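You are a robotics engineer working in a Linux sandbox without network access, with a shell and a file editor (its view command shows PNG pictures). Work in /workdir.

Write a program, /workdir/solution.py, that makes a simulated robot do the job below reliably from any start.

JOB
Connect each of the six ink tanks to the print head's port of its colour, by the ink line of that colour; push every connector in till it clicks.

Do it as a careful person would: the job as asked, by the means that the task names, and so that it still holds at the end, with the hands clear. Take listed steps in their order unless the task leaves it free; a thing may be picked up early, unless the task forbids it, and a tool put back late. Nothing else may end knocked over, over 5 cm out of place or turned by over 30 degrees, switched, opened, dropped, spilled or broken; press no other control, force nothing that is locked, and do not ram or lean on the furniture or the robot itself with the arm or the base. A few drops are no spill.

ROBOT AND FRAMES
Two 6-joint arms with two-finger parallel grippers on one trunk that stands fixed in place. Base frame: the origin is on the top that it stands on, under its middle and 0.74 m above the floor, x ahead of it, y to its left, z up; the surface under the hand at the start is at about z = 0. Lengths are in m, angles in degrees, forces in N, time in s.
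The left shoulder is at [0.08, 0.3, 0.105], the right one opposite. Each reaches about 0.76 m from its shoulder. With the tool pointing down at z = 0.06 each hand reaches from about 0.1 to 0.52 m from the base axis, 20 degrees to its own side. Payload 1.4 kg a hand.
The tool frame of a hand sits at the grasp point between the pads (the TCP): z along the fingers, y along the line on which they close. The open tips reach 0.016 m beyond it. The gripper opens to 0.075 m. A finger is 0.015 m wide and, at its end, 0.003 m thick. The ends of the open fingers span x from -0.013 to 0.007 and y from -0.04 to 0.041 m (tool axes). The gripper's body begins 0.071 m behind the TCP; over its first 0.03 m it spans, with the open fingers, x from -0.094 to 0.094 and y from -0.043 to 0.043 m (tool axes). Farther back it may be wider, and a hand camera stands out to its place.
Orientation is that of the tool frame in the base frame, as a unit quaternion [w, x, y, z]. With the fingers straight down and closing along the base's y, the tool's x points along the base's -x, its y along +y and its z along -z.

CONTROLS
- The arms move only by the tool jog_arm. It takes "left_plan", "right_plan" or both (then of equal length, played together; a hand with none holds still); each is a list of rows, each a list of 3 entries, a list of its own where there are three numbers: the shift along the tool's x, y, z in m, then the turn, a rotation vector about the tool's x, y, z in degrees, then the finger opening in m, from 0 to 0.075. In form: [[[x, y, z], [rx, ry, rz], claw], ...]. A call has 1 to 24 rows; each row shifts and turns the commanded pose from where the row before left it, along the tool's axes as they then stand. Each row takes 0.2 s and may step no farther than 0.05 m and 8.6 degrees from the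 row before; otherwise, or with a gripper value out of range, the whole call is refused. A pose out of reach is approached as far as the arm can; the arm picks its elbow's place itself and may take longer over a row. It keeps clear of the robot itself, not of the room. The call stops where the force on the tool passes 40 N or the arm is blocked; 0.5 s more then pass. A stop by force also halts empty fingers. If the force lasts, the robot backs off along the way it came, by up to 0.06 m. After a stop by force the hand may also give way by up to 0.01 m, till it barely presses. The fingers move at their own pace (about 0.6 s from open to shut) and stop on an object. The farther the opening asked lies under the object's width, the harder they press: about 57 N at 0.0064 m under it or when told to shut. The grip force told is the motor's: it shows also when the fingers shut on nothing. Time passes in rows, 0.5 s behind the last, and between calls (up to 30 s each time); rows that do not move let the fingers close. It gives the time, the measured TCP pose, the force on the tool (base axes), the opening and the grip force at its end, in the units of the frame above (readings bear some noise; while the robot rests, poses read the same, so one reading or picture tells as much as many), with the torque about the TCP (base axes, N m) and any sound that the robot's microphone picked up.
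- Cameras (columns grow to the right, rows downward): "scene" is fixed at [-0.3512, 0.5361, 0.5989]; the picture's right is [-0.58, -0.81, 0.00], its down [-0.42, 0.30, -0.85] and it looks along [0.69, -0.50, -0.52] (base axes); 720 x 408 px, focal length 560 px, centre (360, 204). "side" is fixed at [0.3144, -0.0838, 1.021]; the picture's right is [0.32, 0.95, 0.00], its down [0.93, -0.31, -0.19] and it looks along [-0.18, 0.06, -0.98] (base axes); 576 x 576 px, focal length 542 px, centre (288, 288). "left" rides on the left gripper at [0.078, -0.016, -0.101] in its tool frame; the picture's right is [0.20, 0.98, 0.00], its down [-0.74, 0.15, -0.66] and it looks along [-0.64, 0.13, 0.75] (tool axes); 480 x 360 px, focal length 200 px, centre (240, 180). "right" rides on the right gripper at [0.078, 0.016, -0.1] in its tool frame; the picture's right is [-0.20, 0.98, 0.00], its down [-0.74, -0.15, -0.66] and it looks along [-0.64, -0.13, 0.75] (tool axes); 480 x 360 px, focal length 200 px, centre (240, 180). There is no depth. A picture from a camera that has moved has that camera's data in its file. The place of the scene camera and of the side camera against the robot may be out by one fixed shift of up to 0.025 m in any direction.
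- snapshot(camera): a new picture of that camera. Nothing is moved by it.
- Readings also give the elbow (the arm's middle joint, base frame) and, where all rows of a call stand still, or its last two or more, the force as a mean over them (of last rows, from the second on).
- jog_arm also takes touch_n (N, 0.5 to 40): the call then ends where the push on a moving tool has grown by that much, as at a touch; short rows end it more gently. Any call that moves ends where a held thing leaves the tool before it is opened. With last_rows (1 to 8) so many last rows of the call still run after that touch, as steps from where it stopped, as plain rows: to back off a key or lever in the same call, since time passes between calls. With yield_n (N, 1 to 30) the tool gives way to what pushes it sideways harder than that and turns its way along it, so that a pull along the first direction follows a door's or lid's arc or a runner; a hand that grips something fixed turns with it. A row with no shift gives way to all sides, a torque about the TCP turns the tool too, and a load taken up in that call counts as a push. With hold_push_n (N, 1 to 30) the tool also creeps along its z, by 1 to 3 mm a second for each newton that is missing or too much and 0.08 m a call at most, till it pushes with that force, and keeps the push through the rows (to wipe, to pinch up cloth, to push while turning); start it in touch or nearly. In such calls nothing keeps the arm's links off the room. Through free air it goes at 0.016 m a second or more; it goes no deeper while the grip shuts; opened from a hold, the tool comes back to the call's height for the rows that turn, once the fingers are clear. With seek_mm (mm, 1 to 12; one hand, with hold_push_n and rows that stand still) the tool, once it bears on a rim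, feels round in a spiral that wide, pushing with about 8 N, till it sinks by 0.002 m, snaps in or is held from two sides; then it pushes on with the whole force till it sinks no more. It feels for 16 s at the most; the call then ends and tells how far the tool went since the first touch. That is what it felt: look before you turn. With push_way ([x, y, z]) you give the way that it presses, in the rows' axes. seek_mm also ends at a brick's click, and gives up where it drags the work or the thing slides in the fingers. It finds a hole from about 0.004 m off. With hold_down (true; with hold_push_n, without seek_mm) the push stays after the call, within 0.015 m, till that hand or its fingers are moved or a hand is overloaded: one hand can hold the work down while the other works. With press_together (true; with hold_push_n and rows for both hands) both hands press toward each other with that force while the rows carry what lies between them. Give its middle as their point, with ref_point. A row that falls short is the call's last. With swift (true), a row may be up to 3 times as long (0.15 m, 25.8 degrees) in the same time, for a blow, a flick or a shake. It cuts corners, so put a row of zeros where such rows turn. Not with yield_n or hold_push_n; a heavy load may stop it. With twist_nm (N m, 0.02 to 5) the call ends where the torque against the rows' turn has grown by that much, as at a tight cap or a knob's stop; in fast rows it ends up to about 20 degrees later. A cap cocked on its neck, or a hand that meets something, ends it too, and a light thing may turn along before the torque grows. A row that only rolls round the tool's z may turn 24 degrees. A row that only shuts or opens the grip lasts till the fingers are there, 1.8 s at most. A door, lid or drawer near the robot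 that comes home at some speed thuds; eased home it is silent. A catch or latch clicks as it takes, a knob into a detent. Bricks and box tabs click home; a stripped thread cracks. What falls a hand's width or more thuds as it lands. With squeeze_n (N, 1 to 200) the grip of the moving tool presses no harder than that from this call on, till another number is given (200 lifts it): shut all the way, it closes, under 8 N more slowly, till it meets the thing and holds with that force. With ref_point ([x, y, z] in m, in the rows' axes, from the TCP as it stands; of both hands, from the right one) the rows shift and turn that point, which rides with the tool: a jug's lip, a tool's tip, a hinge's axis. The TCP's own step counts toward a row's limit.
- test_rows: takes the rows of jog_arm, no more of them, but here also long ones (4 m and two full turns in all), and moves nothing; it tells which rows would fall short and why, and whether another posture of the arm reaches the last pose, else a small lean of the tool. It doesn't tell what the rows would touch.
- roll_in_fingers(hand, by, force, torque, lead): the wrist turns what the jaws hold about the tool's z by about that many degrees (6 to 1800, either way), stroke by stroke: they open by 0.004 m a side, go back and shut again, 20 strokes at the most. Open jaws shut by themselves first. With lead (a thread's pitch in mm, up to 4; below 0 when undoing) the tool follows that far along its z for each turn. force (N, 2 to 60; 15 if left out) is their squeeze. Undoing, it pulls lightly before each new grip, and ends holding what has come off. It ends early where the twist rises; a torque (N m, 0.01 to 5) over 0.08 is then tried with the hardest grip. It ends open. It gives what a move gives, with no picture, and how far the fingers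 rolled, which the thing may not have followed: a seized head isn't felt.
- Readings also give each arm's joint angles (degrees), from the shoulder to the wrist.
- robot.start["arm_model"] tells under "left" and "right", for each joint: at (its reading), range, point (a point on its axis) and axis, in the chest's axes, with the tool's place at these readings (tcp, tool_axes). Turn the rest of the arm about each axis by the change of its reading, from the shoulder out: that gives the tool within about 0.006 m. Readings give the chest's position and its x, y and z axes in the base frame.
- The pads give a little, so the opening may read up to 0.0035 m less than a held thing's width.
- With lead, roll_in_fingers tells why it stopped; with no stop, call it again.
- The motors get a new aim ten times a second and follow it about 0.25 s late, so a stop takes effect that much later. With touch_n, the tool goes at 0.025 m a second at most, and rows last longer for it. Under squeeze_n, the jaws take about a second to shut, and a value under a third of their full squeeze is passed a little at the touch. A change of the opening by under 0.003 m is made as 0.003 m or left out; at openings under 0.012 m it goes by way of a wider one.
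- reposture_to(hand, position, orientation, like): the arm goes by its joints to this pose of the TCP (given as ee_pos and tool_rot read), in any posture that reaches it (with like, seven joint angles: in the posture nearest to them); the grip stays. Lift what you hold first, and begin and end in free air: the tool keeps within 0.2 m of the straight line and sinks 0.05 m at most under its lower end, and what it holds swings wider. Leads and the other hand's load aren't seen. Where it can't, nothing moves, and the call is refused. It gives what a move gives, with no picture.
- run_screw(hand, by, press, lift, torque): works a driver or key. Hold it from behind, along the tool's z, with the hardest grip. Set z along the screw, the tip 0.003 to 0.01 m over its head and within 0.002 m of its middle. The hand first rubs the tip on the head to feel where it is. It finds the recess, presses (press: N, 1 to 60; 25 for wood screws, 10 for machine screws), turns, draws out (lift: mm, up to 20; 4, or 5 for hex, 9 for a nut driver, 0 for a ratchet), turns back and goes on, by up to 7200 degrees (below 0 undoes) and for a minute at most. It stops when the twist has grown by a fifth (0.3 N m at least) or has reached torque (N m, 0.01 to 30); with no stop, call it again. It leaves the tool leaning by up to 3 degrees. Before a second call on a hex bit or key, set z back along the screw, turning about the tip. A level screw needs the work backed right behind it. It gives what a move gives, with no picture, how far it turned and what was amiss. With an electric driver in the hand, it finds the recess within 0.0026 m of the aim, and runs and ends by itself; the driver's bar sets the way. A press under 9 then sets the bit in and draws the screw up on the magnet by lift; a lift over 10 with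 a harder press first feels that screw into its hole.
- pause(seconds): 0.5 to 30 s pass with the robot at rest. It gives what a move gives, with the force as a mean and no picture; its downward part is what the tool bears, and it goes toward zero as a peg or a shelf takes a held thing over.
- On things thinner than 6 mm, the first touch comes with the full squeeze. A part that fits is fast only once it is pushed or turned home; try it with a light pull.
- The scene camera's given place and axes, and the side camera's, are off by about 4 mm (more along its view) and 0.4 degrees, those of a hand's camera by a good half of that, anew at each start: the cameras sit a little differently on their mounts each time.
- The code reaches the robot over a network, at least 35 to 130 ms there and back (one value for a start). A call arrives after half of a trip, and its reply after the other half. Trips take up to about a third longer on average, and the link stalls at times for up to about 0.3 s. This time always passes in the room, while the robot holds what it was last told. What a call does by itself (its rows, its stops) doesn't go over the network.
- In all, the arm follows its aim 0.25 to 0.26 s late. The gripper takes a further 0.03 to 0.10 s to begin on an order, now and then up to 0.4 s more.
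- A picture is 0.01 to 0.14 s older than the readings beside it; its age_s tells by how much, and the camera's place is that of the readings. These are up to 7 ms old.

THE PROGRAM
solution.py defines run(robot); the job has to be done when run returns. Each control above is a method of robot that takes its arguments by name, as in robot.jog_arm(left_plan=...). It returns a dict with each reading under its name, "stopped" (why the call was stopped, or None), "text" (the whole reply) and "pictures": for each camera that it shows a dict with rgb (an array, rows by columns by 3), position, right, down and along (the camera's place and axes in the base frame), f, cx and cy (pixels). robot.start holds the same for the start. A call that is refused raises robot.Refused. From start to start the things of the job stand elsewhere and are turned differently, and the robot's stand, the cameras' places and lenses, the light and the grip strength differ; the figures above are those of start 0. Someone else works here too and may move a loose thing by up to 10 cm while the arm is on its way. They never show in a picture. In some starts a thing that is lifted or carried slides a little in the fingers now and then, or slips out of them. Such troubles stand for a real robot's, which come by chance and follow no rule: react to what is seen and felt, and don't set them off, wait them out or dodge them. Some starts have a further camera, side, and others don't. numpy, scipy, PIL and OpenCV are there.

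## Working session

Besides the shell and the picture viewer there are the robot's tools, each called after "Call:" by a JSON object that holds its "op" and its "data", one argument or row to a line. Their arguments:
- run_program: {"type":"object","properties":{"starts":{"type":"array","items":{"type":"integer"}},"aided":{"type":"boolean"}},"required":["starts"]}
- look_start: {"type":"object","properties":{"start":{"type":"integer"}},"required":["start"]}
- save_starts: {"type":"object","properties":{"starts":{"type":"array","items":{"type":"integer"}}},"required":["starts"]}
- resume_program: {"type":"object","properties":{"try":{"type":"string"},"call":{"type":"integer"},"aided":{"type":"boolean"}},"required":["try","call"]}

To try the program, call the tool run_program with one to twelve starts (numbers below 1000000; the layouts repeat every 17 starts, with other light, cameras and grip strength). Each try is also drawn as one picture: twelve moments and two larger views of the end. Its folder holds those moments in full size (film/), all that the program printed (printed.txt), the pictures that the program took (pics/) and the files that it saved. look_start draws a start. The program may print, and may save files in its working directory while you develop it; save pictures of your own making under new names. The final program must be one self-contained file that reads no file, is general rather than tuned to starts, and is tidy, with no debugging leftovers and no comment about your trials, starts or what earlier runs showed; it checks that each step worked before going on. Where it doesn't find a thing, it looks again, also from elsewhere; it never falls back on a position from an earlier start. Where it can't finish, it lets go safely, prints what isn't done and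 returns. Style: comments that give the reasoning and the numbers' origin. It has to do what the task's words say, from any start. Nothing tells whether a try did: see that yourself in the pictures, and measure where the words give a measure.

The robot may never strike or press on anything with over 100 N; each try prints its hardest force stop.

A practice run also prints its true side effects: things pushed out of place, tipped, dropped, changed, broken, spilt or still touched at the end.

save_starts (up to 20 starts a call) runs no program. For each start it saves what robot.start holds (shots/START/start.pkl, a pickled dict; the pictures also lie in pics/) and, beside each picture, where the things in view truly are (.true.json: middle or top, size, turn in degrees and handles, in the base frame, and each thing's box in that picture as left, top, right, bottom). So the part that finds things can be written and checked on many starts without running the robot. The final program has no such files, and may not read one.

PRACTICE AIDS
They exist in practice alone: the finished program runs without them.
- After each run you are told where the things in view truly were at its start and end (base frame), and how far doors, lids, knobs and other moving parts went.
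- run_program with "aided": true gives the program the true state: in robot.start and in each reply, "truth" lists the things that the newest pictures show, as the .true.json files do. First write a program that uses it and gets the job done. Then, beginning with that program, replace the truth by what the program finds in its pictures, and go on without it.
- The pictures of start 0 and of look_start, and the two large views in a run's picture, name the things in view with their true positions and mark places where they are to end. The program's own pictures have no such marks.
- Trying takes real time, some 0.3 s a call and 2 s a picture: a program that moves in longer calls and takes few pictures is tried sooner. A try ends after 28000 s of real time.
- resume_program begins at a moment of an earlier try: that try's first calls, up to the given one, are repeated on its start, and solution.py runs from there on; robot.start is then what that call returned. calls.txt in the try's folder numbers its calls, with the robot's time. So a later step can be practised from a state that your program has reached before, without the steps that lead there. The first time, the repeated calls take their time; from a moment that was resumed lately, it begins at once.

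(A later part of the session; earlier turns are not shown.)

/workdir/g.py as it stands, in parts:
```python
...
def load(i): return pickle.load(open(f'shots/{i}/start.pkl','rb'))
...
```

View /workdir/viz/a.png

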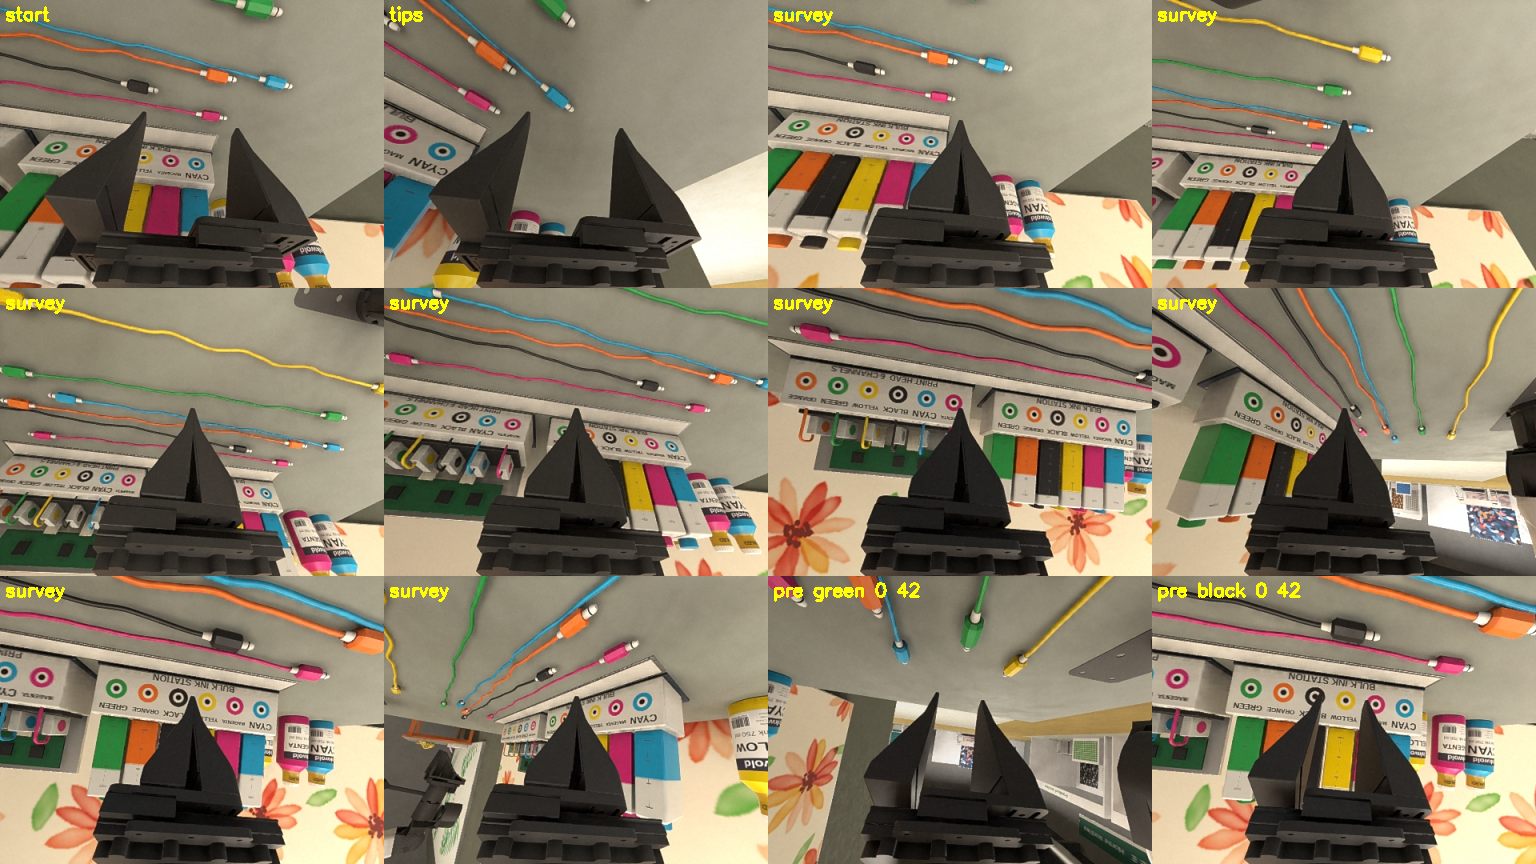

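```bash
cd /workdir; mkdir -p src; cat > src/10_kin.py <<'E'
# --------------------------------------------------------------------------- geometry

UP = np.array([0.0, 0.0, 1.0])
SIDE = {"left": 1, "right": -1}


def unit(v):
    return v / np.linalg.norm(v, axis=-1, keepdims=True)


def wrap(angle):
    return (angle + np.pi) % (2 * np.pi) - np.pi


def level(angle):
    """The horizontal unit vector(s) at this heading."""
    return np.stack([np.cos(angle), np.sin(angle), np.zeros_like(angle)], -1)


def heading_of(v):
    return np.arctan2(v[..., 1], v[..., 0])


def about(axis, angle):
    """Rotation matrices about the coordinate axis 0, 1 or 2."""
    c, s = np.cos(angle), np.sin(angle)
    m = np.zeros(np.shape(angle) + (3, 3))
    i, j = (axis + 1) % 3, (axis + 2) % 3
    m[..., axis, axis] = 1
    m[..., i, i], m[..., i, j], m[..., j, i], m[..., j, j] = c, -s, s, c
    return m


def turn(rotvec):
    return cv2.Rodrigues(np.asarray(rotvec, float))[0]


def rotvec_of(matrix):
    return Rotation.from_matrix(matrix).as_rotvec()


def tool_rot(yaw, tilt):
    """Fingers down, then swung forward by tilt toward the heading yaw; the camera trails."""
    yaw, tilt = np.broadcast_arrays(yaw, tilt)
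    return about(2, yaw) @ about(1, np.pi - tilt)


def yaw_tilt(rot):
    return heading_of(rot[:, 1]) - np.pi / 2, np.arctan2(-rot[2, 0], -rot[2, 2])


class Chain:
    """One arm in closed form, with its sizes taken from the robot's own arm model.

    Joints (rad): base yaw, shoulder, elbow, wrist pitch, wrist yaw, roll. All methods
    take any number of poses at once.
    """

    def __init__(self, model, chest):
        point = np.array(model["point"]) + chest
        at = np.radians(model["at"])
        limits = np.radians(model["range"])
        axes = np.array(model["tool_axes"]).T
        self.base = np.r_[point[0, :2], 0.0]
        self.shoulder = np.array([np.hypot(*(point[1] - point[0])[:2]), 0.0, point[1, 2]])
        fore = point[4] - point[3]
        self.upper, self.fore = np.linalg.norm(point[3] - point[1]), np.linalg.norm(fore)
        self.crook = at[1] + at[3] - np.arctan2(np.hypot(*fore[:2]), fore[2])
        wrist = point[6] + axes[:, 2] * ((point[5] - point[6]) @ axes[:, 2])
        self.palm = np.linalg.norm(wrist - point[4])
        self.tcp = axes.T @ (np.array(model["tcp"]) + chest - wrist)
        limits[4 + 1] -= np.pi / 2  # the wrist yaw reads 90 degrees when straight
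        limits[0] = np.abs(limits[0]).min() * np.array([-1, 1])
        self.low, self.high = limits[[0, 1, 3, 4, 5, 6]].T

    def links(self, q):
        """Points on the six joint axes, those axes, and the tool's position and rotation."""
        q = np.moveaxis(np.asarray(q), -1, 0)
        base = about(2, q[0])
        forearm = base @ about(1, q[1] + q[2] - self.crook)
        palm = base @ about(1, q[1] + q[2] + q[3])
        rot = palm @ about(0, q[4]) @ about(2, q[5])
        shoulder = self.base + base @ self.shoulder
        elbow = shoulder + self.upper * (base @ about(1, q[1]))[..., 2]
        pitch = elbow + self.fore * forearm[..., 2]
        wrist = pitch + self.palm * palm[..., 2]
        points = np.stack([self.base + 0 * wrist, shoulder, elbow, pitch, wrist, wrist], -2)
        axes = np.stack([base[..., 2]] + [base[..., 1]] * 3 + [palm[..., 0], rot[..., 2]], -2)
        return points, axes, wrist + rot @ self.tcp, rot

    def pose(self, q):
        return self.links(q)[2:]

    def joints(self, pos, rot):
        """The joint angles for a tool pose; out of reach the elbow comes out of its range."""
        wrist = pos - rot @ self.tcp - self.base
        yaw = heading_of(wrist)
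        local = about(2, -yaw) @ rot
        total = np.arctan2(local[..., 0, 2], local[..., 2, 2]) % (2 * np.pi)
        wrist_yaw = -np.arcsin(np.clip(local[..., 1, 2], -1, 1))
        roll = np.arctan2(local[..., 1, 0], local[..., 1, 1])
        out = np.hypot(wrist[..., 0], wrist[..., 1]) - self.shoulder[0] - self.palm * np.sin(total)
        up = wrist[..., 2] - self.shoulder[2] - self.palm * np.cos(total)
        cos = (out**2 + up**2 - self.upper**2 - self.fore**2) / (2 * self.upper * self.fore)
        bend = np.where(cos < 1, np.arccos(np.clip(cos, -1, 1)), -1.0)
        shoulder = np.arctan2(out, up) - np.arctan2(
            self.fore * np.sin(bend), self.upper + self.fore * np.cos(bend))
        elbow = bend + self.crook
        return np.stack([yaw, shoulder, elbow, total - shoulder - elbow, wrist_yaw, roll], -1)

    def slack(self, q):
        """How far the tightest joint is from its stop; a nearly straight elbow counts too."""
        to_stop = np.minimum(q - self.low, self.high - q).min(-1)
        return np.minimum(to_stop, q[..., 2] - self.crook - np.radians(20))

    def jacobian(self, q, point):
        """6 x 6: the motion and the turn of a point on the tool for each joint."""
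        points, axes, _, _ = self.links(q)
        return np.vstack([np.cross(axes, point - points).T, axes.T])

    def weight_torques(self, q):
        """Gravity's torque on each joint, from rough link masses; only its pattern matters."""
        points, axes, pos, rot = self.links(q)
        centres = np.stack([(points[1] + points[2]) / 2, (points[2] + points[3]) / 2, points[4],
                            points[4], pos + rot @ [-0.04, 0, -0.08]])
        weights = -9.81 * np.outer([1.2, 0.9, 0.4, 0.4, 0.6], UP)
        moments = np.cross(centres[None] - points[:, None], weights[None])
        carried = np.triu(np.ones((6, 5)), -1)
        return np.einsum("jkd,jd,jk->j", moments, axes, carried)
E
cat > src/00_head.py <<'E'
import cv2
import numpy as np
from scipy.spatial.transform import Rotation
E
cat > t1.py <<'E'
import pickle
exec(open('src/00_head.py').read()+open('src/10_kin.py').read())
np.set_printoptions(precision=4,suppress=True,linewidth=200)
def q2R(q): return Rotation.from_quat([q[1],q[2],q[3],q[0]]).as_matrix()
for st in (1,12):
  L,T,S=pickle.load(open(f'runs/007_start{st}/data.pkl','rb'))
  for h in ('left','right'):
    C=Chain(S['arm_model'][h],np.array(S['chest position'])); print(C.base,C.shoulder,C.upper,C.fore,np.degrees(C.crook),C.palm,C.tcp,np.degrees(C.low),np.degrees(C.high))
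    E=[];M=[];MR=[]
    for tag,hh,pic,r in L:
        if hh!=h: continue
        p=np.array(r[h+'_ee_pos']);R=q2R(r[h+'_tool_rot']); q=C.joints(p,R); pp,RR=C.pose(q); assert np.abs(pp-p).max()<1e-9 and np.abs(RR-R).max()<1e-9
        a=np.array(r[h+'_joint angles'])[[0,1,3,4,5,6]]; a[4]-=90; s=SIDE[h]; a*=[-s,1,1,1,-s,-s]
        E.append(np.degrees(q)-a); M.append(R.T@(pic['position']-p)); MR.append(R.T@np.array([pic['right'],pic['down'],pic['along']]).T)
    print(np.mean(E,0),np.std(E,0)); print(np.mean(M,0),np.std(M,0),np.mean(MR,0).T.ravel(),pic['f'])
E
python3 t1.py
```

```text
[0.0602 0.3001 0.    ] [0.02  0.    0.105] 0.2640559221074203 0.2522325117822839 13.753220199183566 0.07397933645586105 [ 0.044  -0.      0.1663] [-148.  -88.    2.  -88.  -88. -118.] [148. 118. 175.  88.  88. 118.]
[-0.0376 -0.0403  0.0405 -0.0093 -0.0233 -0.0554] [0.0863 0.0799 0.0828 0.0831 0.0826 0.1   ]
[ 0.0782 -0.0163 -0.1002] [0.0003 0.0003 0.0002] [ 0.2055  0.9787  0.0007 -0.7384  0.1555 -0.6562 -0.6423  0.1344  0.7546] 200.1
[ 0.0602 -0.2999  0.    ] [0.02  0.    0.105] 0.2640212491448369 0.2522622841409313 13.757064692018716 0.07400223668334992 [ 0.044  -0.      0.1663] [-148.  -88.    2.  -88.  -88. -118.] [148. 118. 175.  88.  88. 118.]
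[-0.0159 -0.0729  0.0824 -0.0466 -0.0072 -0.0256] [0.0393 0.0674 0.0652 0.0763 0.0621 0.0621]
[ 0.0781  0.0162 -0.1006] [0.0002 0.0003 0.0002] [-0.2006  0.9797  0.001  -0.7393 -0.1507 -0.6563 -0.6428 -0.1324  0.7545] 200.1
[0.0601 0.3    0.    ] [0.02  0.    0.105] 0.26404973016460365 0.2521974028415043 13.771894860823961 0.07402398263703361 [ 0.044  -0.0001  0.1663] [-148.  -88.    2.  -88.  -88. -118.] [148. 118. 175.  88.  88. 118.]
[-0.0008 -0.0255  0.0354  0.0012 -0.0079  0.0079] [0.03   0.0497 0.054  0.0695 0.0517 0.0434]
[ 0.0783 -0.0167 -0.1002] [0.0003 0.0002 0.0002] [ 0.2038  0.979  -0.0002 -0.7387  0.1536 -0.6563 -0.6425  0.1339  0.7545] 200.1
[ 0.0601 -0.3     0.    ] [0.02  0.    0.105] 0.2640630985200318 0.25222981584261606 13.769322154806757 0.07405140906813627 [0.044  0.0001 0.1663] [-148.  -88.    2.  -88.  -88. -118.] [148. 118. 175.  88.  88. 118.]
[-0.0074 -0.0301  0.03   -0.0099 -0.0323  0.0071] [0.0668 0.0437 0.0716 0.1002 0.0744 0.0949]
[ 0.0782  0.016  -0.1005] [0.0002 0.0002 0.0002] [-0.2018  0.9794 -0.0004 -0.7391 -0.1525 -0.6561 -0.6427 -0.1321  0.7547] 200.1
```

```bash
cd /workdir; cat > src/20_calib.py <<'E'
# --------------------------------------------------------------------------- self-calibration

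PORT_PITCH = 0.046   # centre to centre, on both boxes; measured in pictures
PORT_Z = 0.040       # height of the ports over the table
RING_OUT, RING_IN = 0.0130, 0.0075  # radii of the coloured ring round a port

# What the motors' readings miss, joint by joint, as mean and spread in degrees: a fixed
# offset, the sag per N m of weight, and the backlash that the weight takes up. The last row
# is the camera's seat on its mount (mm, degrees).
ERROR_MEAN = np.array([[0.0] * 6, [0.0, 0.06, 0.1, 0.4, 0.4, 0.3], [0.0, 0.2, 0.1, 0.4, 0.1, 0.3], [0.0] * 6])
ERROR_SPREAD = np.array([[2.0] * 6, [0.01, 0.1, 0.15, 0.6, 0.6, 0.6], [0.01, 0.5, 0.5, 0.8, 0.5, 0.8],
                         [3.0, 3.0, 3.0, 0.3, 0.3, 0.3]])
ERROR_UNIT = np.array([[np.pi / 180] * 6] * 3 + [[0.001] * 3 + [np.pi / 180] * 3])
PLAY = np.radians([0.15, 0.1, 0.1, 0.2, 0.3, 0.5])  # what differs from one picture to the next


def camera_axes(picture):
    axes = np.array([picture["right"], picture["down"], picture["along"]]).T
    return Rotation.from_matrix(axes).as_matrix()


def read_pose(reply, hand):
    w, x, y, z = reply[hand + "_tool_rot"]
    return np.array(reply[hand + "_ee_pos"]), Rotation.from_quat([x, y, z, w]).as_matrix()


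class Arm:
    """An arm's chain, its camera's mount and the estimate of its reading errors."""

    def __init__(self, start, hand):
        self.hand = hand
        self.chain = Chain(start["arm_model"][hand], np.array(start["chest position"]))
        pos, rot = read_pose(start, hand)
        picture = start["pictures"][hand]
        self.mount_pos = rot.T @ (np.array(picture["position"]) - pos)
        self.mount_rot = rot.T @ camera_axes(picture)
        self.errors = ERROR_MEAN * ERROR_UNIT

    def error_terms(self, q):
        torque = self.chain.weight_torques(q)
        return np.array([np.ones(6), torque, np.tanh(torque / 0.1)])

    def joint_error(self, q):
        return (self.error_terms(q) * self.errors[:3]).sum(0)

    def camera_in_tool(self):
        return self.mount_pos + self.errors[3, :3], turn(self.errors[3, 3:]) @ self.mount_rot


class Shot:
    """A hand camera's picture with the best estimate of where it was taken from."""

    def __init__(self, arm, picture, opening):
        self.arm, self.opening = arm, opening
        self.rgb = np.ascontiguousarray(picture["rgb"], dtype=np.uint8)
        self.f = picture["f"]
        self.centre = np.array([picture["cx"], picture["cy"]]) - 0.5
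        rot = camera_axes(picture) @ arm.mount_rot.T
        self.q = arm.chain.joints(np.array(picture["position"]) - rot @ arm.mount_pos, rot)
        self.terms = arm.error_terms(self.q)
        self.rings = []  # (box, slot, pixel, 2 x 2 weight)
        self.tips = []   # (point in tool axes, pixel)
        self.place()

    def place(self, play=0.0):
        self.true_q = self.q + (self.terms * self.arm.errors[:3]).sum(0) + play
        self.tool_pos, self.tool_rot = self.arm.chain.pose(self.true_q)
        pos, rot = self.arm.camera_in_tool()
        self.pos, self.rot = self.tool_pos + self.tool_rot @ pos, self.tool_rot @ rot

    def from_tool(self, points):
        return self.tool_pos + points @ self.tool_rot.T

    def depth(self, points):
        return (points - self.pos) @ self.rot[:, 2]

    def project(self, points):
        local = (points - self.pos) @ self.rot
        return self.centre + self.f * local[..., :2] / np.maximum(local[..., 2:], 1e-3)

    def rays(self, pixels):
        xy = (np.asarray(pixels, float) - self.centre) / self.f
        return np.concatenate([xy, np.ones_like(xy[..., :1])], -1) @ self.rot.T

    def on_plane(self, pixels, point, normal):
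        rays = self.rays(pixels)
        return self.pos + rays * (((point - self.pos) @ normal) / (rays @ normal))[..., None]

    def inside(self, pixels, border=0):
        height, width = self.rgb.shape[:2]
        return ((pixels >= border) & (pixels <= [width - 1 - border, height - 1 - border])).all(-1)

    def slope(self, point):
        """2 x 3: how a point's pixel moves with the point."""
        x, y, z = (point - self.pos) @ self.rot
        return self.f / z * np.array([[1, 0, -x / z], [0, 1, -y / z]]) @ self.rot.T

    def camera_slope(self, point):
        """2 x 6: how a point's pixel moves with a shift and a turn of the camera."""
        slope = self.slope(point)
        return np.hstack([-slope, np.cross(slope, point - self.pos)])


def sample(image, pixels, outside=0.0):
    """Bilinear values of an image at any array of pixels."""
    grid = np.clip(pixels, -9, 9999).astype(np.float32).reshape(-1, pixels.shape[-2], 2)
    values = cv2.remap(image, grid, None, cv2.INTER_LINEAR, borderValue=(outside,) * 4)
    return values.reshape(pixels.shape[:-1] + image.shape[2:])


class Rig:
    """Both arms' errors and the two rows of ports, fitted to every picture that shows ports.

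    Box 0 is the one on the robot's left, box 1 the one on its right; slots count from the
    left. A box is (x, y, yaw) of the middle of its row of ports.
    """

    def __init__(self, start):
        self.arms = {hand: Arm(start, hand) for hand in SIDE}
        self.boxes = None
        self.colours = None  # [box][slot]
        self.shots = []

    def port(self, box, slot):
        x, y, yaw = self.boxes[box]
        return np.array([x, y, PORT_Z]) + (2.5 - slot) * PORT_PITCH * level(yaw + np.pi / 2)

    def inward(self, box):
        return level(self.boxes[box, 2])

    def ring_rows(self, shot):
        """Weighted pixel errors of a picture's rings, and their slopes by joints and unknowns."""
        first = 24 * (shot.arm.hand == "right")
        joints = shot.arm.chain.jacobian(shot.true_q, shot.pos)
        mount = np.kron(np.eye(2), shot.tool_rot)
        errors, by_joint, by_unknown = [], [], []
        for box, slot, pixel, weight in shot.rings:
            port = self.port(box, slot)
            by_camera = weight @ shot.camera_slope(port)
            row = np.zeros((2, 54))
            row[:, first:first + 18] = np.hstack([by_camera @ joints * term for term in shot.terms])
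            row[:, first + 18:first + 24] = by_camera @ mount
            swing = -(2.5 - slot) * PORT_PITCH * self.inward(box)
            row[:, 48 + 3 * box:51 + 3 * box] = weight @ shot.slope(port) @ np.c_[np.eye(3)[:, :2], swing]
            errors.append(weight @ (pixel - shot.project(port)))
            by_joint.append(by_camera @ joints)
            by_unknown.append(row)
        return np.concatenate(errors), np.vstack(by_joint), np.vstack(by_unknown)

    @staticmethod
    def own_play(errors, by_joint, play=PLAY):
        """A picture's own joint play, and a weight for each row that mutes stray rings."""
        weight = np.ones(len(errors))
        for _ in range(4):
            rows = by_joint * weight[:, None]
            found = np.linalg.solve(rows.T @ rows + np.diag(play**-2.0), rows.T @ (errors * weight))
            left = ((errors - by_joint @ found).reshape(-1, 2) ** 2).sum(1)
            weight = np.repeat((1 + left / 6) ** -0.5, 2)
        return found, weight

    def settle(self, shot, play=PLAY):
        """Place one picture by the model and its own rings."""
        shot.place()
        if shot.rings:
            shot.place(self.own_play(*self.ring_rows(shot)[:2], play)[0])

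    def solve(self, rounds=2):
        """Gauss-Newton over all pictures, each one's own play taken out."""
        arms = list(self.arms.values())
        mean, spread = np.tile((ERROR_MEAN * ERROR_UNIT).ravel(), 2), np.tile((ERROR_SPREAD * ERROR_UNIT).ravel(), 2)
        for _ in range(rounds):
            now = np.concatenate([arm.errors.ravel() for arm in arms])
            normal = np.diag(np.r_[spread**-2.0, np.ones(6)])
            pull = np.r_[(mean - now) / spread**2, np.zeros(6)]
            for shot in self.shots:
                shot.place()
                if shot.rings:
                    errors, by_joint, rows = self.ring_rows(shot)
                    weight = self.own_play(errors, by_joint)[1]
                    errors, by_joint, rows = errors * weight, by_joint * weight[:, None], rows * weight[:, None]
                    information = np.linalg.inv(np.eye(len(errors)) + (by_joint * PLAY**2) @ by_joint.T)
                    normal += rows.T @ information @ rows
                    pull += rows.T @ information @ errors
                first = 24 * (shot.arm.hand == "right") + 18
                for point, pixel in shot.tips:
                    tip = shot.from_tool(point)
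                    rows = shot.camera_slope(tip) @ np.kron(np.eye(2), shot.tool_rot) / TIP_NOISE
                    normal[first:first + 6, first:first + 6] += rows.T @ rows
                    pull[first:first + 6] += rows.T @ (pixel - shot.project(tip)) / TIP_NOISE
            step = np.linalg.solve(normal, pull)
            for arm, change in zip(arms, step[:48].reshape(2, 4, 6)):
                arm.errors = arm.errors + change
            self.boxes = self.boxes + step[48:].reshape(2, 3)
        for shot in self.shots:
            self.settle(shot)
TIP_NOISE = 0.5
E
cat > src/30_ports.py <<'E'
# --------------------------------------------------------------------------- seeing the ports

# Hue of each ink's colour in degrees, after white balance; black has none.
HUES = {"cyan": 198, "magenta": 330, "yellow": 49, "orange": 22, "green": 135}
COLOURS = list(HUES) + ["black"]


def hue_and_saturation(rgb):
    hsv = cv2.cvtColor(np.asarray(rgb, np.float32).reshape(-1, 1, 3), cv2.COLOR_RGB2HSV)
    return hsv[:, 0, 0].reshape(np.shape(rgb)[:-1]), hsv[:, 0, 1].reshape(np.shape(rgb)[:-1])


def colour_name(rgb):
    """The ink colour of a value that is given as a fraction of the white beside it."""
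    hue, _ = hue_and_saturation(rgb)
    if np.ptp(rgb) < 0.17:
        return "black"
    return min(HUES, key=lambda name: abs((hue - HUES[name] + 180) % 360 - 180))


def bullseyes(shot):
    """Whole port marks in a picture, wherever they are: (pixel, width in pixels, colour).

    In the smallest of the three channels every ink colour is dark, so each mark is a dark
    ring round a light disc round a dark dot.
    """
    big = cv2.resize(shot.rgb, None, fx=2, fy=2, interpolation=cv2.INTER_CUBIC)
    grey = big.min(2).astype(np.float32)
    white = cv2.blur(cv2.dilate(grey, np.ones((41, 41), np.uint8)), (21, 21))
    found = []
    for fraction in (0.55, 0.45, 0.68):
        dark = (grey < fraction * white).astype(np.uint8)
        outlines, tree = cv2.findContours(dark, cv2.RETR_TREE, cv2.CHAIN_APPROX_NONE)
        for outer, (_, _, child, _) in zip(outlines, tree[0] if outlines else []):
            if child < 0 or tree[0][child][2] < 0 or len(outer) < 40 or len(outlines[child]) < 16:
                continue
            middle, size, angle = cv2.fitEllipse(outer)
            inner_middle, inner_size, _ = cv2.fitEllipse(outlines[child])
            if (abs(-cv2.contourArea(outer, True) / (np.pi / 4 * np.prod(size)) - 1) > 0.03
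                    or not 0.45 < np.sqrt(np.prod(inner_size) / np.prod(size)) < 0.72
                    or np.hypot(*np.subtract(middle, inner_middle)) > 0.08 * min(size)):
                continue
            pixel = (np.array(inner_middle) - 0.5) / 2
            if any(np.hypot(*(pixel - other[0])) < 4 for other in found):
                continue
            circle = level(np.arange(24) * np.pi / 12)[:, :2] * size / 2 @ about(2, np.radians(angle))[:2, :2].T
            ring, face = (np.median(sample(big, (middle + k * circle)[None])[0], 0) for k in (0.8, 1.2))
            found.append((pixel, max(size) / 2, colour_name(ring / np.maximum(face, 1))))
    return found


def find_boxes(rig, shots):
    """First places and colour order of the twelve ports; False unless all were seen."""
    marks = [(shot, *mark) for shot in shots for mark in bullseyes(shot)]
    if len(marks) < 24:
        return False
    # A mark's apparent width tells its depth; the fronts face the robot.
    front = np.median([(shot.pos + shot.rays(pixel) * shot.f * 2 * RING_OUT / width)[0]
                       for shot, pixel, width, _ in marks])
    across = np.array([1.0, 0.0, 0.0])
    spots = np.array([shot.on_plane(pixel, front * across, across) for shot, pixel, _, _ in marks])
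    # The unfitted cameras scatter a port by up to about 0.03 m; ports of one colour are much
    # farther apart. So each colour gives two heaps, one on each box.
    heaps = {}
    for colour in COLOURS:
        left = [i for i, mark in enumerate(marks) if mark[3] == colour and abs(spots[i, 2] - PORT_Z) < 0.06]
        pair = []
        while left and len(pair) < 2:
            y = spots[left, 1]
            middle = y[np.argmax((np.abs(y[:, None] - y) < 0.025).sum(1))]
            pair.append([i for i in left if abs(spots[i, 1] - middle) < 0.045])
            left = [i for i in left if abs(spots[i, 1] - middle) > 0.08]
        if len(pair) < 2:
            return False
        for box, heap in enumerate(sorted(pair, key=lambda heap: -np.median(spots[heap, 1]))):
            heaps[box, colour] = heap
    # Each picture's own shift is taken out before the heaps are put in order.
    place = {key: np.median(spots[heap, 1]) for key, heap in heaps.items()}
    for _ in range(5):
        shift = {}
        for key, heap in heaps.items():
            for i in heap:
                shift.setdefault(id(marks[i][0]), []).append(spots[i, 1] - place[key])
        place = {key: np.median([spots[i, 1] - np.median(shift[id(marks[i][0])]) for i in heap])
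                 for key, heap in heaps.items()}
    order = [sorted(COLOURS, key=lambda colour: -place[box, colour]) for box in (0, 1)]
    rows = np.array([[place[box, colour] for colour in order[box]] for box in (0, 1)])
    if np.abs(np.diff(rows) + PORT_PITCH).max() > 0.4 * PORT_PITCH:
        return False
    rig.colours = order
    rig.boxes = np.array([[front, row.mean(), 0.0] for row in rows])
    for shot in shots:
        shot.rings = []
    for (box, colour), heap in heaps.items():
        for i in heap:
            marks[i][0].rings.append((box, order[box].index(colour), marks[i][1], np.eye(2) / 0.7))
    rig.shots = list(shots)
    rig.solve(8)
    for shot in shots:
        measure_rings(rig, shot)
    rig.solve(3)
    return True


def steepest(profiles, radii, near, sign):
    """For each radial profile, the radius and height of its best step within 3 mm of near."""
    step = sign * (profiles[:, 8:] - profiles[:, :-8])
    middle = radii[4:-4]
    step = np.where(np.abs(middle - near) < 0.003, np.maximum(step, 0), 0)
    weight = np.maximum(step - 0.6 * step.max(1, keepdims=True), 0)
    return (weight * middle).sum(1) / (weight.sum(1) + 1e-9), step.max(1)


def ring_offset(shot, grey, middle, axes):
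    """Where a ring lies in its face against this guess, from whatever part of its two edges shows.

    Returns the offset and its information matrix, or None.
    """
    spokes = level(np.arange(48) * np.pi / 24)[:, :2]
    radii = np.arange(0.003, 0.0181, 0.00025)
    pixels = shot.project(middle + (spokes @ axes)[:, None] * radii[:, None])
    profiles = sample(grey, pixels)
    seen = shot.inside(pixels).all(1)
    if seen.sum() < 16:
        return None
    white = np.percentile(profiles[seen, -4], 80)
    ring = profiles[:, np.searchsorted(radii, (RING_IN + RING_OUT) / 2)]
    rows, misses = [], []
    for near, sign in ((RING_OUT, 1), (RING_IN, -1)):
        radius, height = steepest(profiles, radii, near, sign)
        good = seen & (height > 0.25 * white) & (ring < 0.6 * white)
        rows.append(spokes[good])
        misses.append(radius[good] - near)
    rows, misses = np.vstack(rows), np.concatenate(misses)
    if len(rows) < 30:
        return None
    grid = np.mgrid[-8:9, -8:9].reshape(2, -1).T * 0.0003
    offset = grid[np.argmax((np.abs(grid @ rows.T - misses) < 0.0005).sum(1))]
    for _ in range(3):
        fits = np.abs(rows @ offset - misses) < 0.0006
        if fits.sum() < 30:
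            return None
        offset = np.linalg.lstsq(rows[fits], misses[fits], rcond=None)[0]
    return offset, rows[fits].T @ rows[fits] / 48


def measure_rings(rig, shot, play=PLAY):
    """Measure the rings that a picture shows, hidden in part or not, and place it by them."""
    grey = shot.rgb.min(2).astype(np.float32)
    shift = np.zeros(2)
    for _ in range(2):
        shot.rings = []
        for box in (0, 1):
            axes = np.array([level(rig.boxes[box, 2] + np.pi / 2), UP])
            for slot in range(6):
                port = rig.port(box, slot)
                facing = unit(port - shot.pos) @ rig.inward(box)
                depth = shot.depth(port)
                if depth < 0.04 or facing < 0.35 or depth > 0.45 * facing or not shot.inside(shot.project(port)):
                    continue
                found = ring_offset(shot, grey, port, axes)
                if found is not None:
                    offset, information = found
                    to_face = np.linalg.inv(shot.slope(port) @ axes.T)
                    scale = shot.f / depth
                    # A whole ring is good to about 0.2 pixels.
                    weight = np.linalg.cholesky(information + 1e-6 * np.eye(2)).T @ to_face * scale * facing / 0.2
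                    shot.rings.append((box, slot, shot.project(port + offset @ axes), weight))
        rig.settle(shot, play)
E
cat > devload.py <<'E'
import pickle,glob,time,sys
for f in sorted(glob.glob('src/[0-7]*.py')): exec(compile(open(f).read(),f,'exec'))
np.set_printoptions(precision=4,suppress=True,linewidth=200)
DATA=[1,3,4,6,10,11,12,13,14,16]
def load(st):
    L,T,S=pickle.load(open(f'runs/007_start{st}/data.pkl','rb'))
    S['pictures']={h:p for t,h,p,r in L if t=='start'}
    rig=Rig(S); shots=[]
    for tag,h,pic,r in L:
        s=Shot(rig.arms[h],pic,r[h+'_width']); s.tag=tag; shots.append(s)
    return rig,shots,T
E
cat > t2.py <<'E'
exec(open('devload.py').read())
for st in DATA:
    rig,shots,T=load(st); t=time.time()
    ok=find_boxes(rig,[s for s in shots if not s.tag.startswith('pre')])
    if not ok: print(st,'FAIL'); continue
    E=np.concatenate([rig.ring_rows(s)[0] for s in rig.shots if s.rings])
    P=np.array([s.true_q-s.q-s.arm.joint_error(s.q) for s in rig.shots if len(s.rings)>3])
    print(st,'%.1fs'%(time.time()-t),[''.join(c[0] for c in o) for o in rig.colours],rig.boxes.ravel(),'n',len(E)//2,'rms %.2f'%np.sqrt(np.mean(E**2)),'play',np.degrees(P.std(0)).round(2))
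E
python3 t2.py
```

```text
1 1.1s ['cmybog', 'mcbygo'] [ 0.4326  0.1715  0.0208  0.4385 -0.1575  0.0177] n 69 rms 1.09 play [0.02 0.01 0.01 0.03 0.08 0.21]
3 FAIL
4 FAIL
6 1.0s ['cmybog', 'mcbygo'] [ 0.4431  0.1249  0.0267  0.4504 -0.2047  0.0212] n 68 rms 1.25 play [0.04 0.03 0.03 0.09 0.19 0.24]
10 FAIL
11 FAIL
12 1.0s ['cmybog', 'mcbygo'] [ 0.4341 -0.0272  0.0257  0.4411 -0.3557  0.0247] n 66 rms 1.25 play [0.03 0.03 0.02 0.07 0.08 0.2 ]
13 1.1s ['cmybog', 'mcbygo'] [ 0.4448  0.1483 -0.0193  0.4361 -0.1793 -0.0311] n 78 rms 1.27 play [0.03 0.02 0.01 0.03 0.08 0.16]
14 FAIL
16 1.1s ['cmybog', 'mcbygo'] [ 0.4366  0.2097 -0.0167  0.4319 -0.1187 -0.0174] n 82 rms 1.37 play [0.03 0.03 0.02 0.05 0.05 0.18]
```

```bash
cd /workdir; cat > t3.py <<'E'
exec(open('devload.py').read())
for st in (3,4,10,11,14):
    rig,shots,T=load(st)
    marks=[(s,*m) for s in shots if not s.tag.startswith('pre') for m in bullseyes(s)]
    front=np.median([(s.pos+s.rays(p)*s.f*2*RING_OUT/w)[0] for s,p,w,_ in marks]); ex=np.array([1.,0,0])
    print(st,front,len(marks))
    for c in COLOURS: print('  ',c,np.sort([int(1000*s.on_plane(p,front*ex,ex)[1]) for s,p,w,cc in marks if cc==c]))
# ring radii
rig,shots,T=load(16); find_boxes(rig,[s for s in shots if not s.tag.startswith('pre')])
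R=[]
for s in rig.shots:
  for b,k,px,w in s.rings:
    axes=np.array([level(rig.boxes[b,2]+np.pi/2),UP]); m=s.on_plane(px,rig.port(b,k),rig.inward(b))
    sp=level(np.arange(48)*np.pi/24)[:,:2]; radii=np.arange(0.003,0.0181,0.00025)
    pr=sample(s.rgb.min(2).astype(np.float32),s.project(m+(sp@axes)[:,None]*radii[:,None]))
    R.append([s.depth(m),np.median(steepest(pr,radii,RING_OUT,1)[0]),np.median(steepest(pr,radii,RING_IN,-1)[0])])
R=np.array(R); print(np.median(R[R[:,0]<0.2],0),np.median(R[R[:,0]>0.2],0))
E
python3 t3.py
```

```text
3 0.39665479577265084 104
   cyan [-155 -134 -126 -112 -112  -96  -88  -78  -77  -64  218  233  235  259  279  290  293  312]
   magenta [-74 -68 -56 -56 -48 -40 -39 -28 179 193 196 197 250 255 274]
   yellow [-220 -208 -197 -189 -176 -169 -167 -152 -134  139  144  152  157  159  180  210  218]
   orange [-298 -288 -288 -281 -281 -265 -239 -227 -201   62   65   71   77   80   81  101  130  135  143  162]
   green [-257 -248 -239 -216 -203 -190 -168   23   26   37   42   43   62   89   99]
   black [-188 -176 -168 -155 -151 -136 -128 -116 -115  -99  100  104  111  118  119  141  170  170  180]
4 0.4026358872252321 110
   cyan [-186 -169 -162 -159 -143 -138 -105  -95  -93  166  176  196  212  228  234  234  240]
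   magenta [-155 -146 -130 -122 -119 -103  -99  -67  -56  -54  127  129  138  158  173  188  193  194  200]
   yellow [-247 -243 -240 -239 -223 -180 -174   87   90   99  121  133  151  155  160  163  170]
   orange [-336 -335 -331 -327 -325 -319 -318 -305    4    7   12   21   46   54   68   68   76   87   92]
   green [-297 -294 -292 -287 -285 -283 -282 -279 -264 -218  -34  -33  -27  -15    9   29   30   38]
   black [-218 -207 -203 -199 -198 -183 -179 -143 -135 -131   47   51   60   83   93  109  115  120  125  131]
10 0.39940583069488594 101
   cyan [-226 -220 -211 -193 -175 -168 -165 -164 -146  141  149  151  154  158  166  181  216  218  218]
   magenta [-196 -182 -171 -155 -130 -127 -125 -109 -102  102  108  110  115  116  142  178  183  192]
   yellow [-310 -305 -296 -292 -285 -271 -263 -252 -243 -242   63   68   69   74   75  103  140  148  166]
   orange [-384 -347 -345 -329 -320  -30  -14  -11   -7   -3   -1   10   12   28   66]
   green [-347 -343 -334 -315 -309 -304 -291 -281  -82  -70  -53  -46  -42  -40  -26  -25]
   black [-272 -258 -252 -214 -205 -204 -203   24   29   29   36   48   65  103]
11 0.3985306382210205 105
   cyan [-33 -22 -22  14  35  45  47  67 363 365 378 379]
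   magenta [  4  16  17  31  51  57  73  82  86 101 102 305 322 322 331 335 335 336 340]
   yellow [-151 -127 -116 -111  -87  -74  -56  -39  -37  228  263  280  282  292  292  292  295  299  302]
   orange [-213 -205 -197 -189 -181 -168 -150 -129 -113 -112  136  143  153  169  182  198  211  218]
   green [-182 -182 -166 -156 -150 -128 -112  -93  -76  -75   99  104  115  131  142  164  171  179  180]
   black [-75 -72 -61 -48 -36 -19  -2   1   9 182 190 207 222 239 242 251 256 263]
14 0.3965109208208204 102
   cyan [-223 -213 -202 -189 -169 -166 -154 -137  138  149  171  182  182  193  203  216]
   magenta [-191 -190 -171 -159 -150 -127 -127 -116 -115 -101  102  111  122  129  138  143  152  163  180  185]
   yellow [-312 -295 -294 -287 -285 -267 -233 -229 -207   65   73   79   85   88   94  104  110  123  140  154]
   orange [-389 -343 -311 -302 -301  -20   -3   -3    2    7    8    9   25]
   green [-351 -335 -333 -314 -305 -274 -268 -266  -98  -62  -62  -42  -42  -38  -32  -29  -20]
   black [-273 -254 -245 -206 -198 -192 -173   27   35   37   47   47   51   65   68  101]
[0.1651 0.0138 0.0081] [0.2771 0.0143 0.008 ]
```

```bash
cd /workdir && ls && wc -l src/* && cat src/00_head.py src/10_kin.py
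```

```text
cal0.pkl
cal0.py
cal1.py
cal12.pkl
cal5.pkl
dev2.py
devlib.py
devload.py
e1.py
e2.py
e3.py
e4.py
g.py
k.py
kin.py
mont.py
pd0.py
pics
runs
shots
showlog.py
solution.py
src
start0
t1.py
t2.py
t3.py
viz
    3 src/00_head.py
  129 src/10_kin.py
  196 src/20_calib.py
  169 src/30_ports.py
  497 total
import cv2
import numpy as np
from scipy.spatial.transform import Rotation
# --------------------------------------------------------------------------- geometry

UP = np.array([0.0, 0.0, 1.0])
SIDE = {"left": 1, "right": -1}


def unit(v):
    return v / np.linalg.norm(v, axis=-1, keepdims=True)


def wrap(angle):
    return (angle + np.pi) % (2 * np.pi) - np.pi


def level(angle):
    """The horizontal unit vector(s) at this heading."""
    return np.stack([np.cos(angle), np.sin(angle), np.zeros_like(angle)], -1)


def heading_of(v):
    return np.arctan2(v[..., 1], v[..., 0])


def about(axis, angle):
    """Rotation matrices about the coordinate axis 0, 1 or 2."""
    c, s = np.cos(angle), np.sin(angle)
    m = np.zeros(np.shape(angle) + (3, 3))
    i, j = (axis + 1) % 3, (axis + 2) % 3
    m[..., axis, axis] = 1
    m[..., i, i], m[..., i, j], m[..., j, i], m[..., j, j] = c, -s, s, c
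    return m


def turn(rotvec):
    return cv2.Rodrigues(np.asarray(rotvec, float))[0]


def rotvec_of(matrix):
    return Rotation.from_matrix(matrix).as_rotvec()


def tool_rot(yaw, tilt):
    """Fingers down, then swung forward by tilt toward the heading yaw; the camera trails."""
    yaw, tilt = np.broadcast_arrays(yaw, tilt)
    return about(2, yaw) @ about(1, np.pi - tilt)


def yaw_tilt(rot):
    return heading_of(rot[:, 1]) - np.pi / 2, np.arctan2(-rot[2, 0], -rot[2, 2])


class Chain:
    """One arm in closed form, with its sizes taken from the robot's own arm model.

    Joints (rad): base yaw, shoulder, elbow, wrist pitch, wrist yaw, roll. All methods
    take any number of poses at once.
    """

    def __init__(self, model, chest):
        point = np.array(model["point"]) + chest
        at = np.radians(model["at"])
        limits = np.radians(model["range"])
        axes = np.array(model["tool_axes"]).T
        self.base = np.r_[point[0, :2], 0.0]
        self.shoulder = np.array([np.hypot(*(point[1] - point[0])[:2]), 0.0, point[1, 2]])
        fore = point[4] - point[3]
        self.upper, self.fore = np.linalg.norm(point[3] - point[1]), np.linalg.norm(fore)
        self.crook = at[1] + at[3] - np.arctan2(np.hypot(*fore[:2]), fore[2])
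        wrist = point[6] + axes[:, 2] * ((point[5] - point[6]) @ axes[:, 2])
        self.palm = np.linalg.norm(wrist - point[4])
        self.tcp = axes.T @ (np.array(model["tcp"]) + chest - wrist)
        limits[4 + 1] -= np.pi / 2  # the wrist yaw reads 90 degrees when straight
        limits[0] = np.abs(limits[0]).min() * np.array([-1, 1])
        self.low, self.high = limits[[0, 1, 3, 4, 5, 6]].T

    def links(self, q):
        """Points on the six joint axes, those axes, and the tool's position and rotation."""
        q = np.moveaxis(np.asarray(q), -1, 0)
        base = about(2, q[0])
        forearm = base @ about(1, q[1] + q[2] - self.crook)
        palm = base @ about(1, q[1] + q[2] + q[3])
        rot = palm @ about(0, q[4]) @ about(2, q[5])
        shoulder = self.base + base @ self.shoulder
        elbow = shoulder + self.upper * (base @ about(1, q[1]))[..., 2]
        pitch = elbow + self.fore * forearm[..., 2]
        wrist = pitch + self.palm * palm[..., 2]
        points = np.stack([self.base + 0 * wrist, shoulder, elbow, pitch, wrist, wrist], -2)
        axes = np.stack([base[..., 2]] + [base[..., 1]] * 3 + [palm[..., 0], rot[..., 2]], -2)
        return points, axes, wrist + rot @ self.tcp, rot

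    def pose(self, q):
        return self.links(q)[2:]

    def joints(self, pos, rot):
        """The joint angles for a tool pose; out of reach the elbow comes out of its range."""
        wrist = pos - rot @ self.tcp - self.base
        yaw = heading_of(wrist)
        local = about(2, -yaw) @ rot
        total = np.arctan2(local[..., 0, 2], local[..., 2, 2]) % (2 * np.pi)
        wrist_yaw = -np.arcsin(np.clip(local[..., 1, 2], -1, 1))
        roll = np.arctan2(local[..., 1, 0], local[..., 1, 1])
        out = np.hypot(wrist[..., 0], wrist[..., 1]) - self.shoulder[0] - self.palm * np.sin(total)
        up = wrist[..., 2] - self.shoulder[2] - self.palm * np.cos(total)
        cos = (out**2 + up**2 - self.upper**2 - self.fore**2) / (2 * self.upper * self.fore)
        bend = np.where(cos < 1, np.arccos(np.clip(cos, -1, 1)), -1.0)
        shoulder = np.arctan2(out, up) - np.arctan2(
            self.fore * np.sin(bend), self.upper + self.fore * np.cos(bend))
        elbow = bend + self.crook
        return np.stack([yaw, shoulder, elbow, total - shoulder - elbow, wrist_yaw, roll], -1)

    def slack(self, q):
        """How far the tightest joint is from its stop; a nearly straight elbow counts too."""
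        to_stop = np.minimum(q - self.low, self.high - q).min(-1)
        return np.minimum(to_stop, q[..., 2] - self.crook - np.radians(20))

    def jacobian(self, q, point):
        """6 x 6: the motion and the turn of a point on the tool for each joint."""
        points, axes, _, _ = self.links(q)
        return np.vstack([np.cross(axes, point - points).T, axes.T])

    def weight_torques(self, q):
        """Gravity's torque on each joint, from rough link masses; only its pattern matters."""
        points, axes, pos, rot = self.links(q)
        centres = np.stack([(points[1] + points[2]) / 2, (points[2] + points[3]) / 2, points[4],
                            points[4], pos + rot @ [-0.04, 0, -0.08]])
        weights = -9.81 * np.outer([1.2, 0.9, 0.4, 0.4, 0.6], UP)
        moments = np.cross(centres[None] - points[:, None], weights[None])
        carried = np.triu(np.ones((6, 5)), -1)
        return np.einsum("jkd,jd,jk->j", moments, axes, carried)
```

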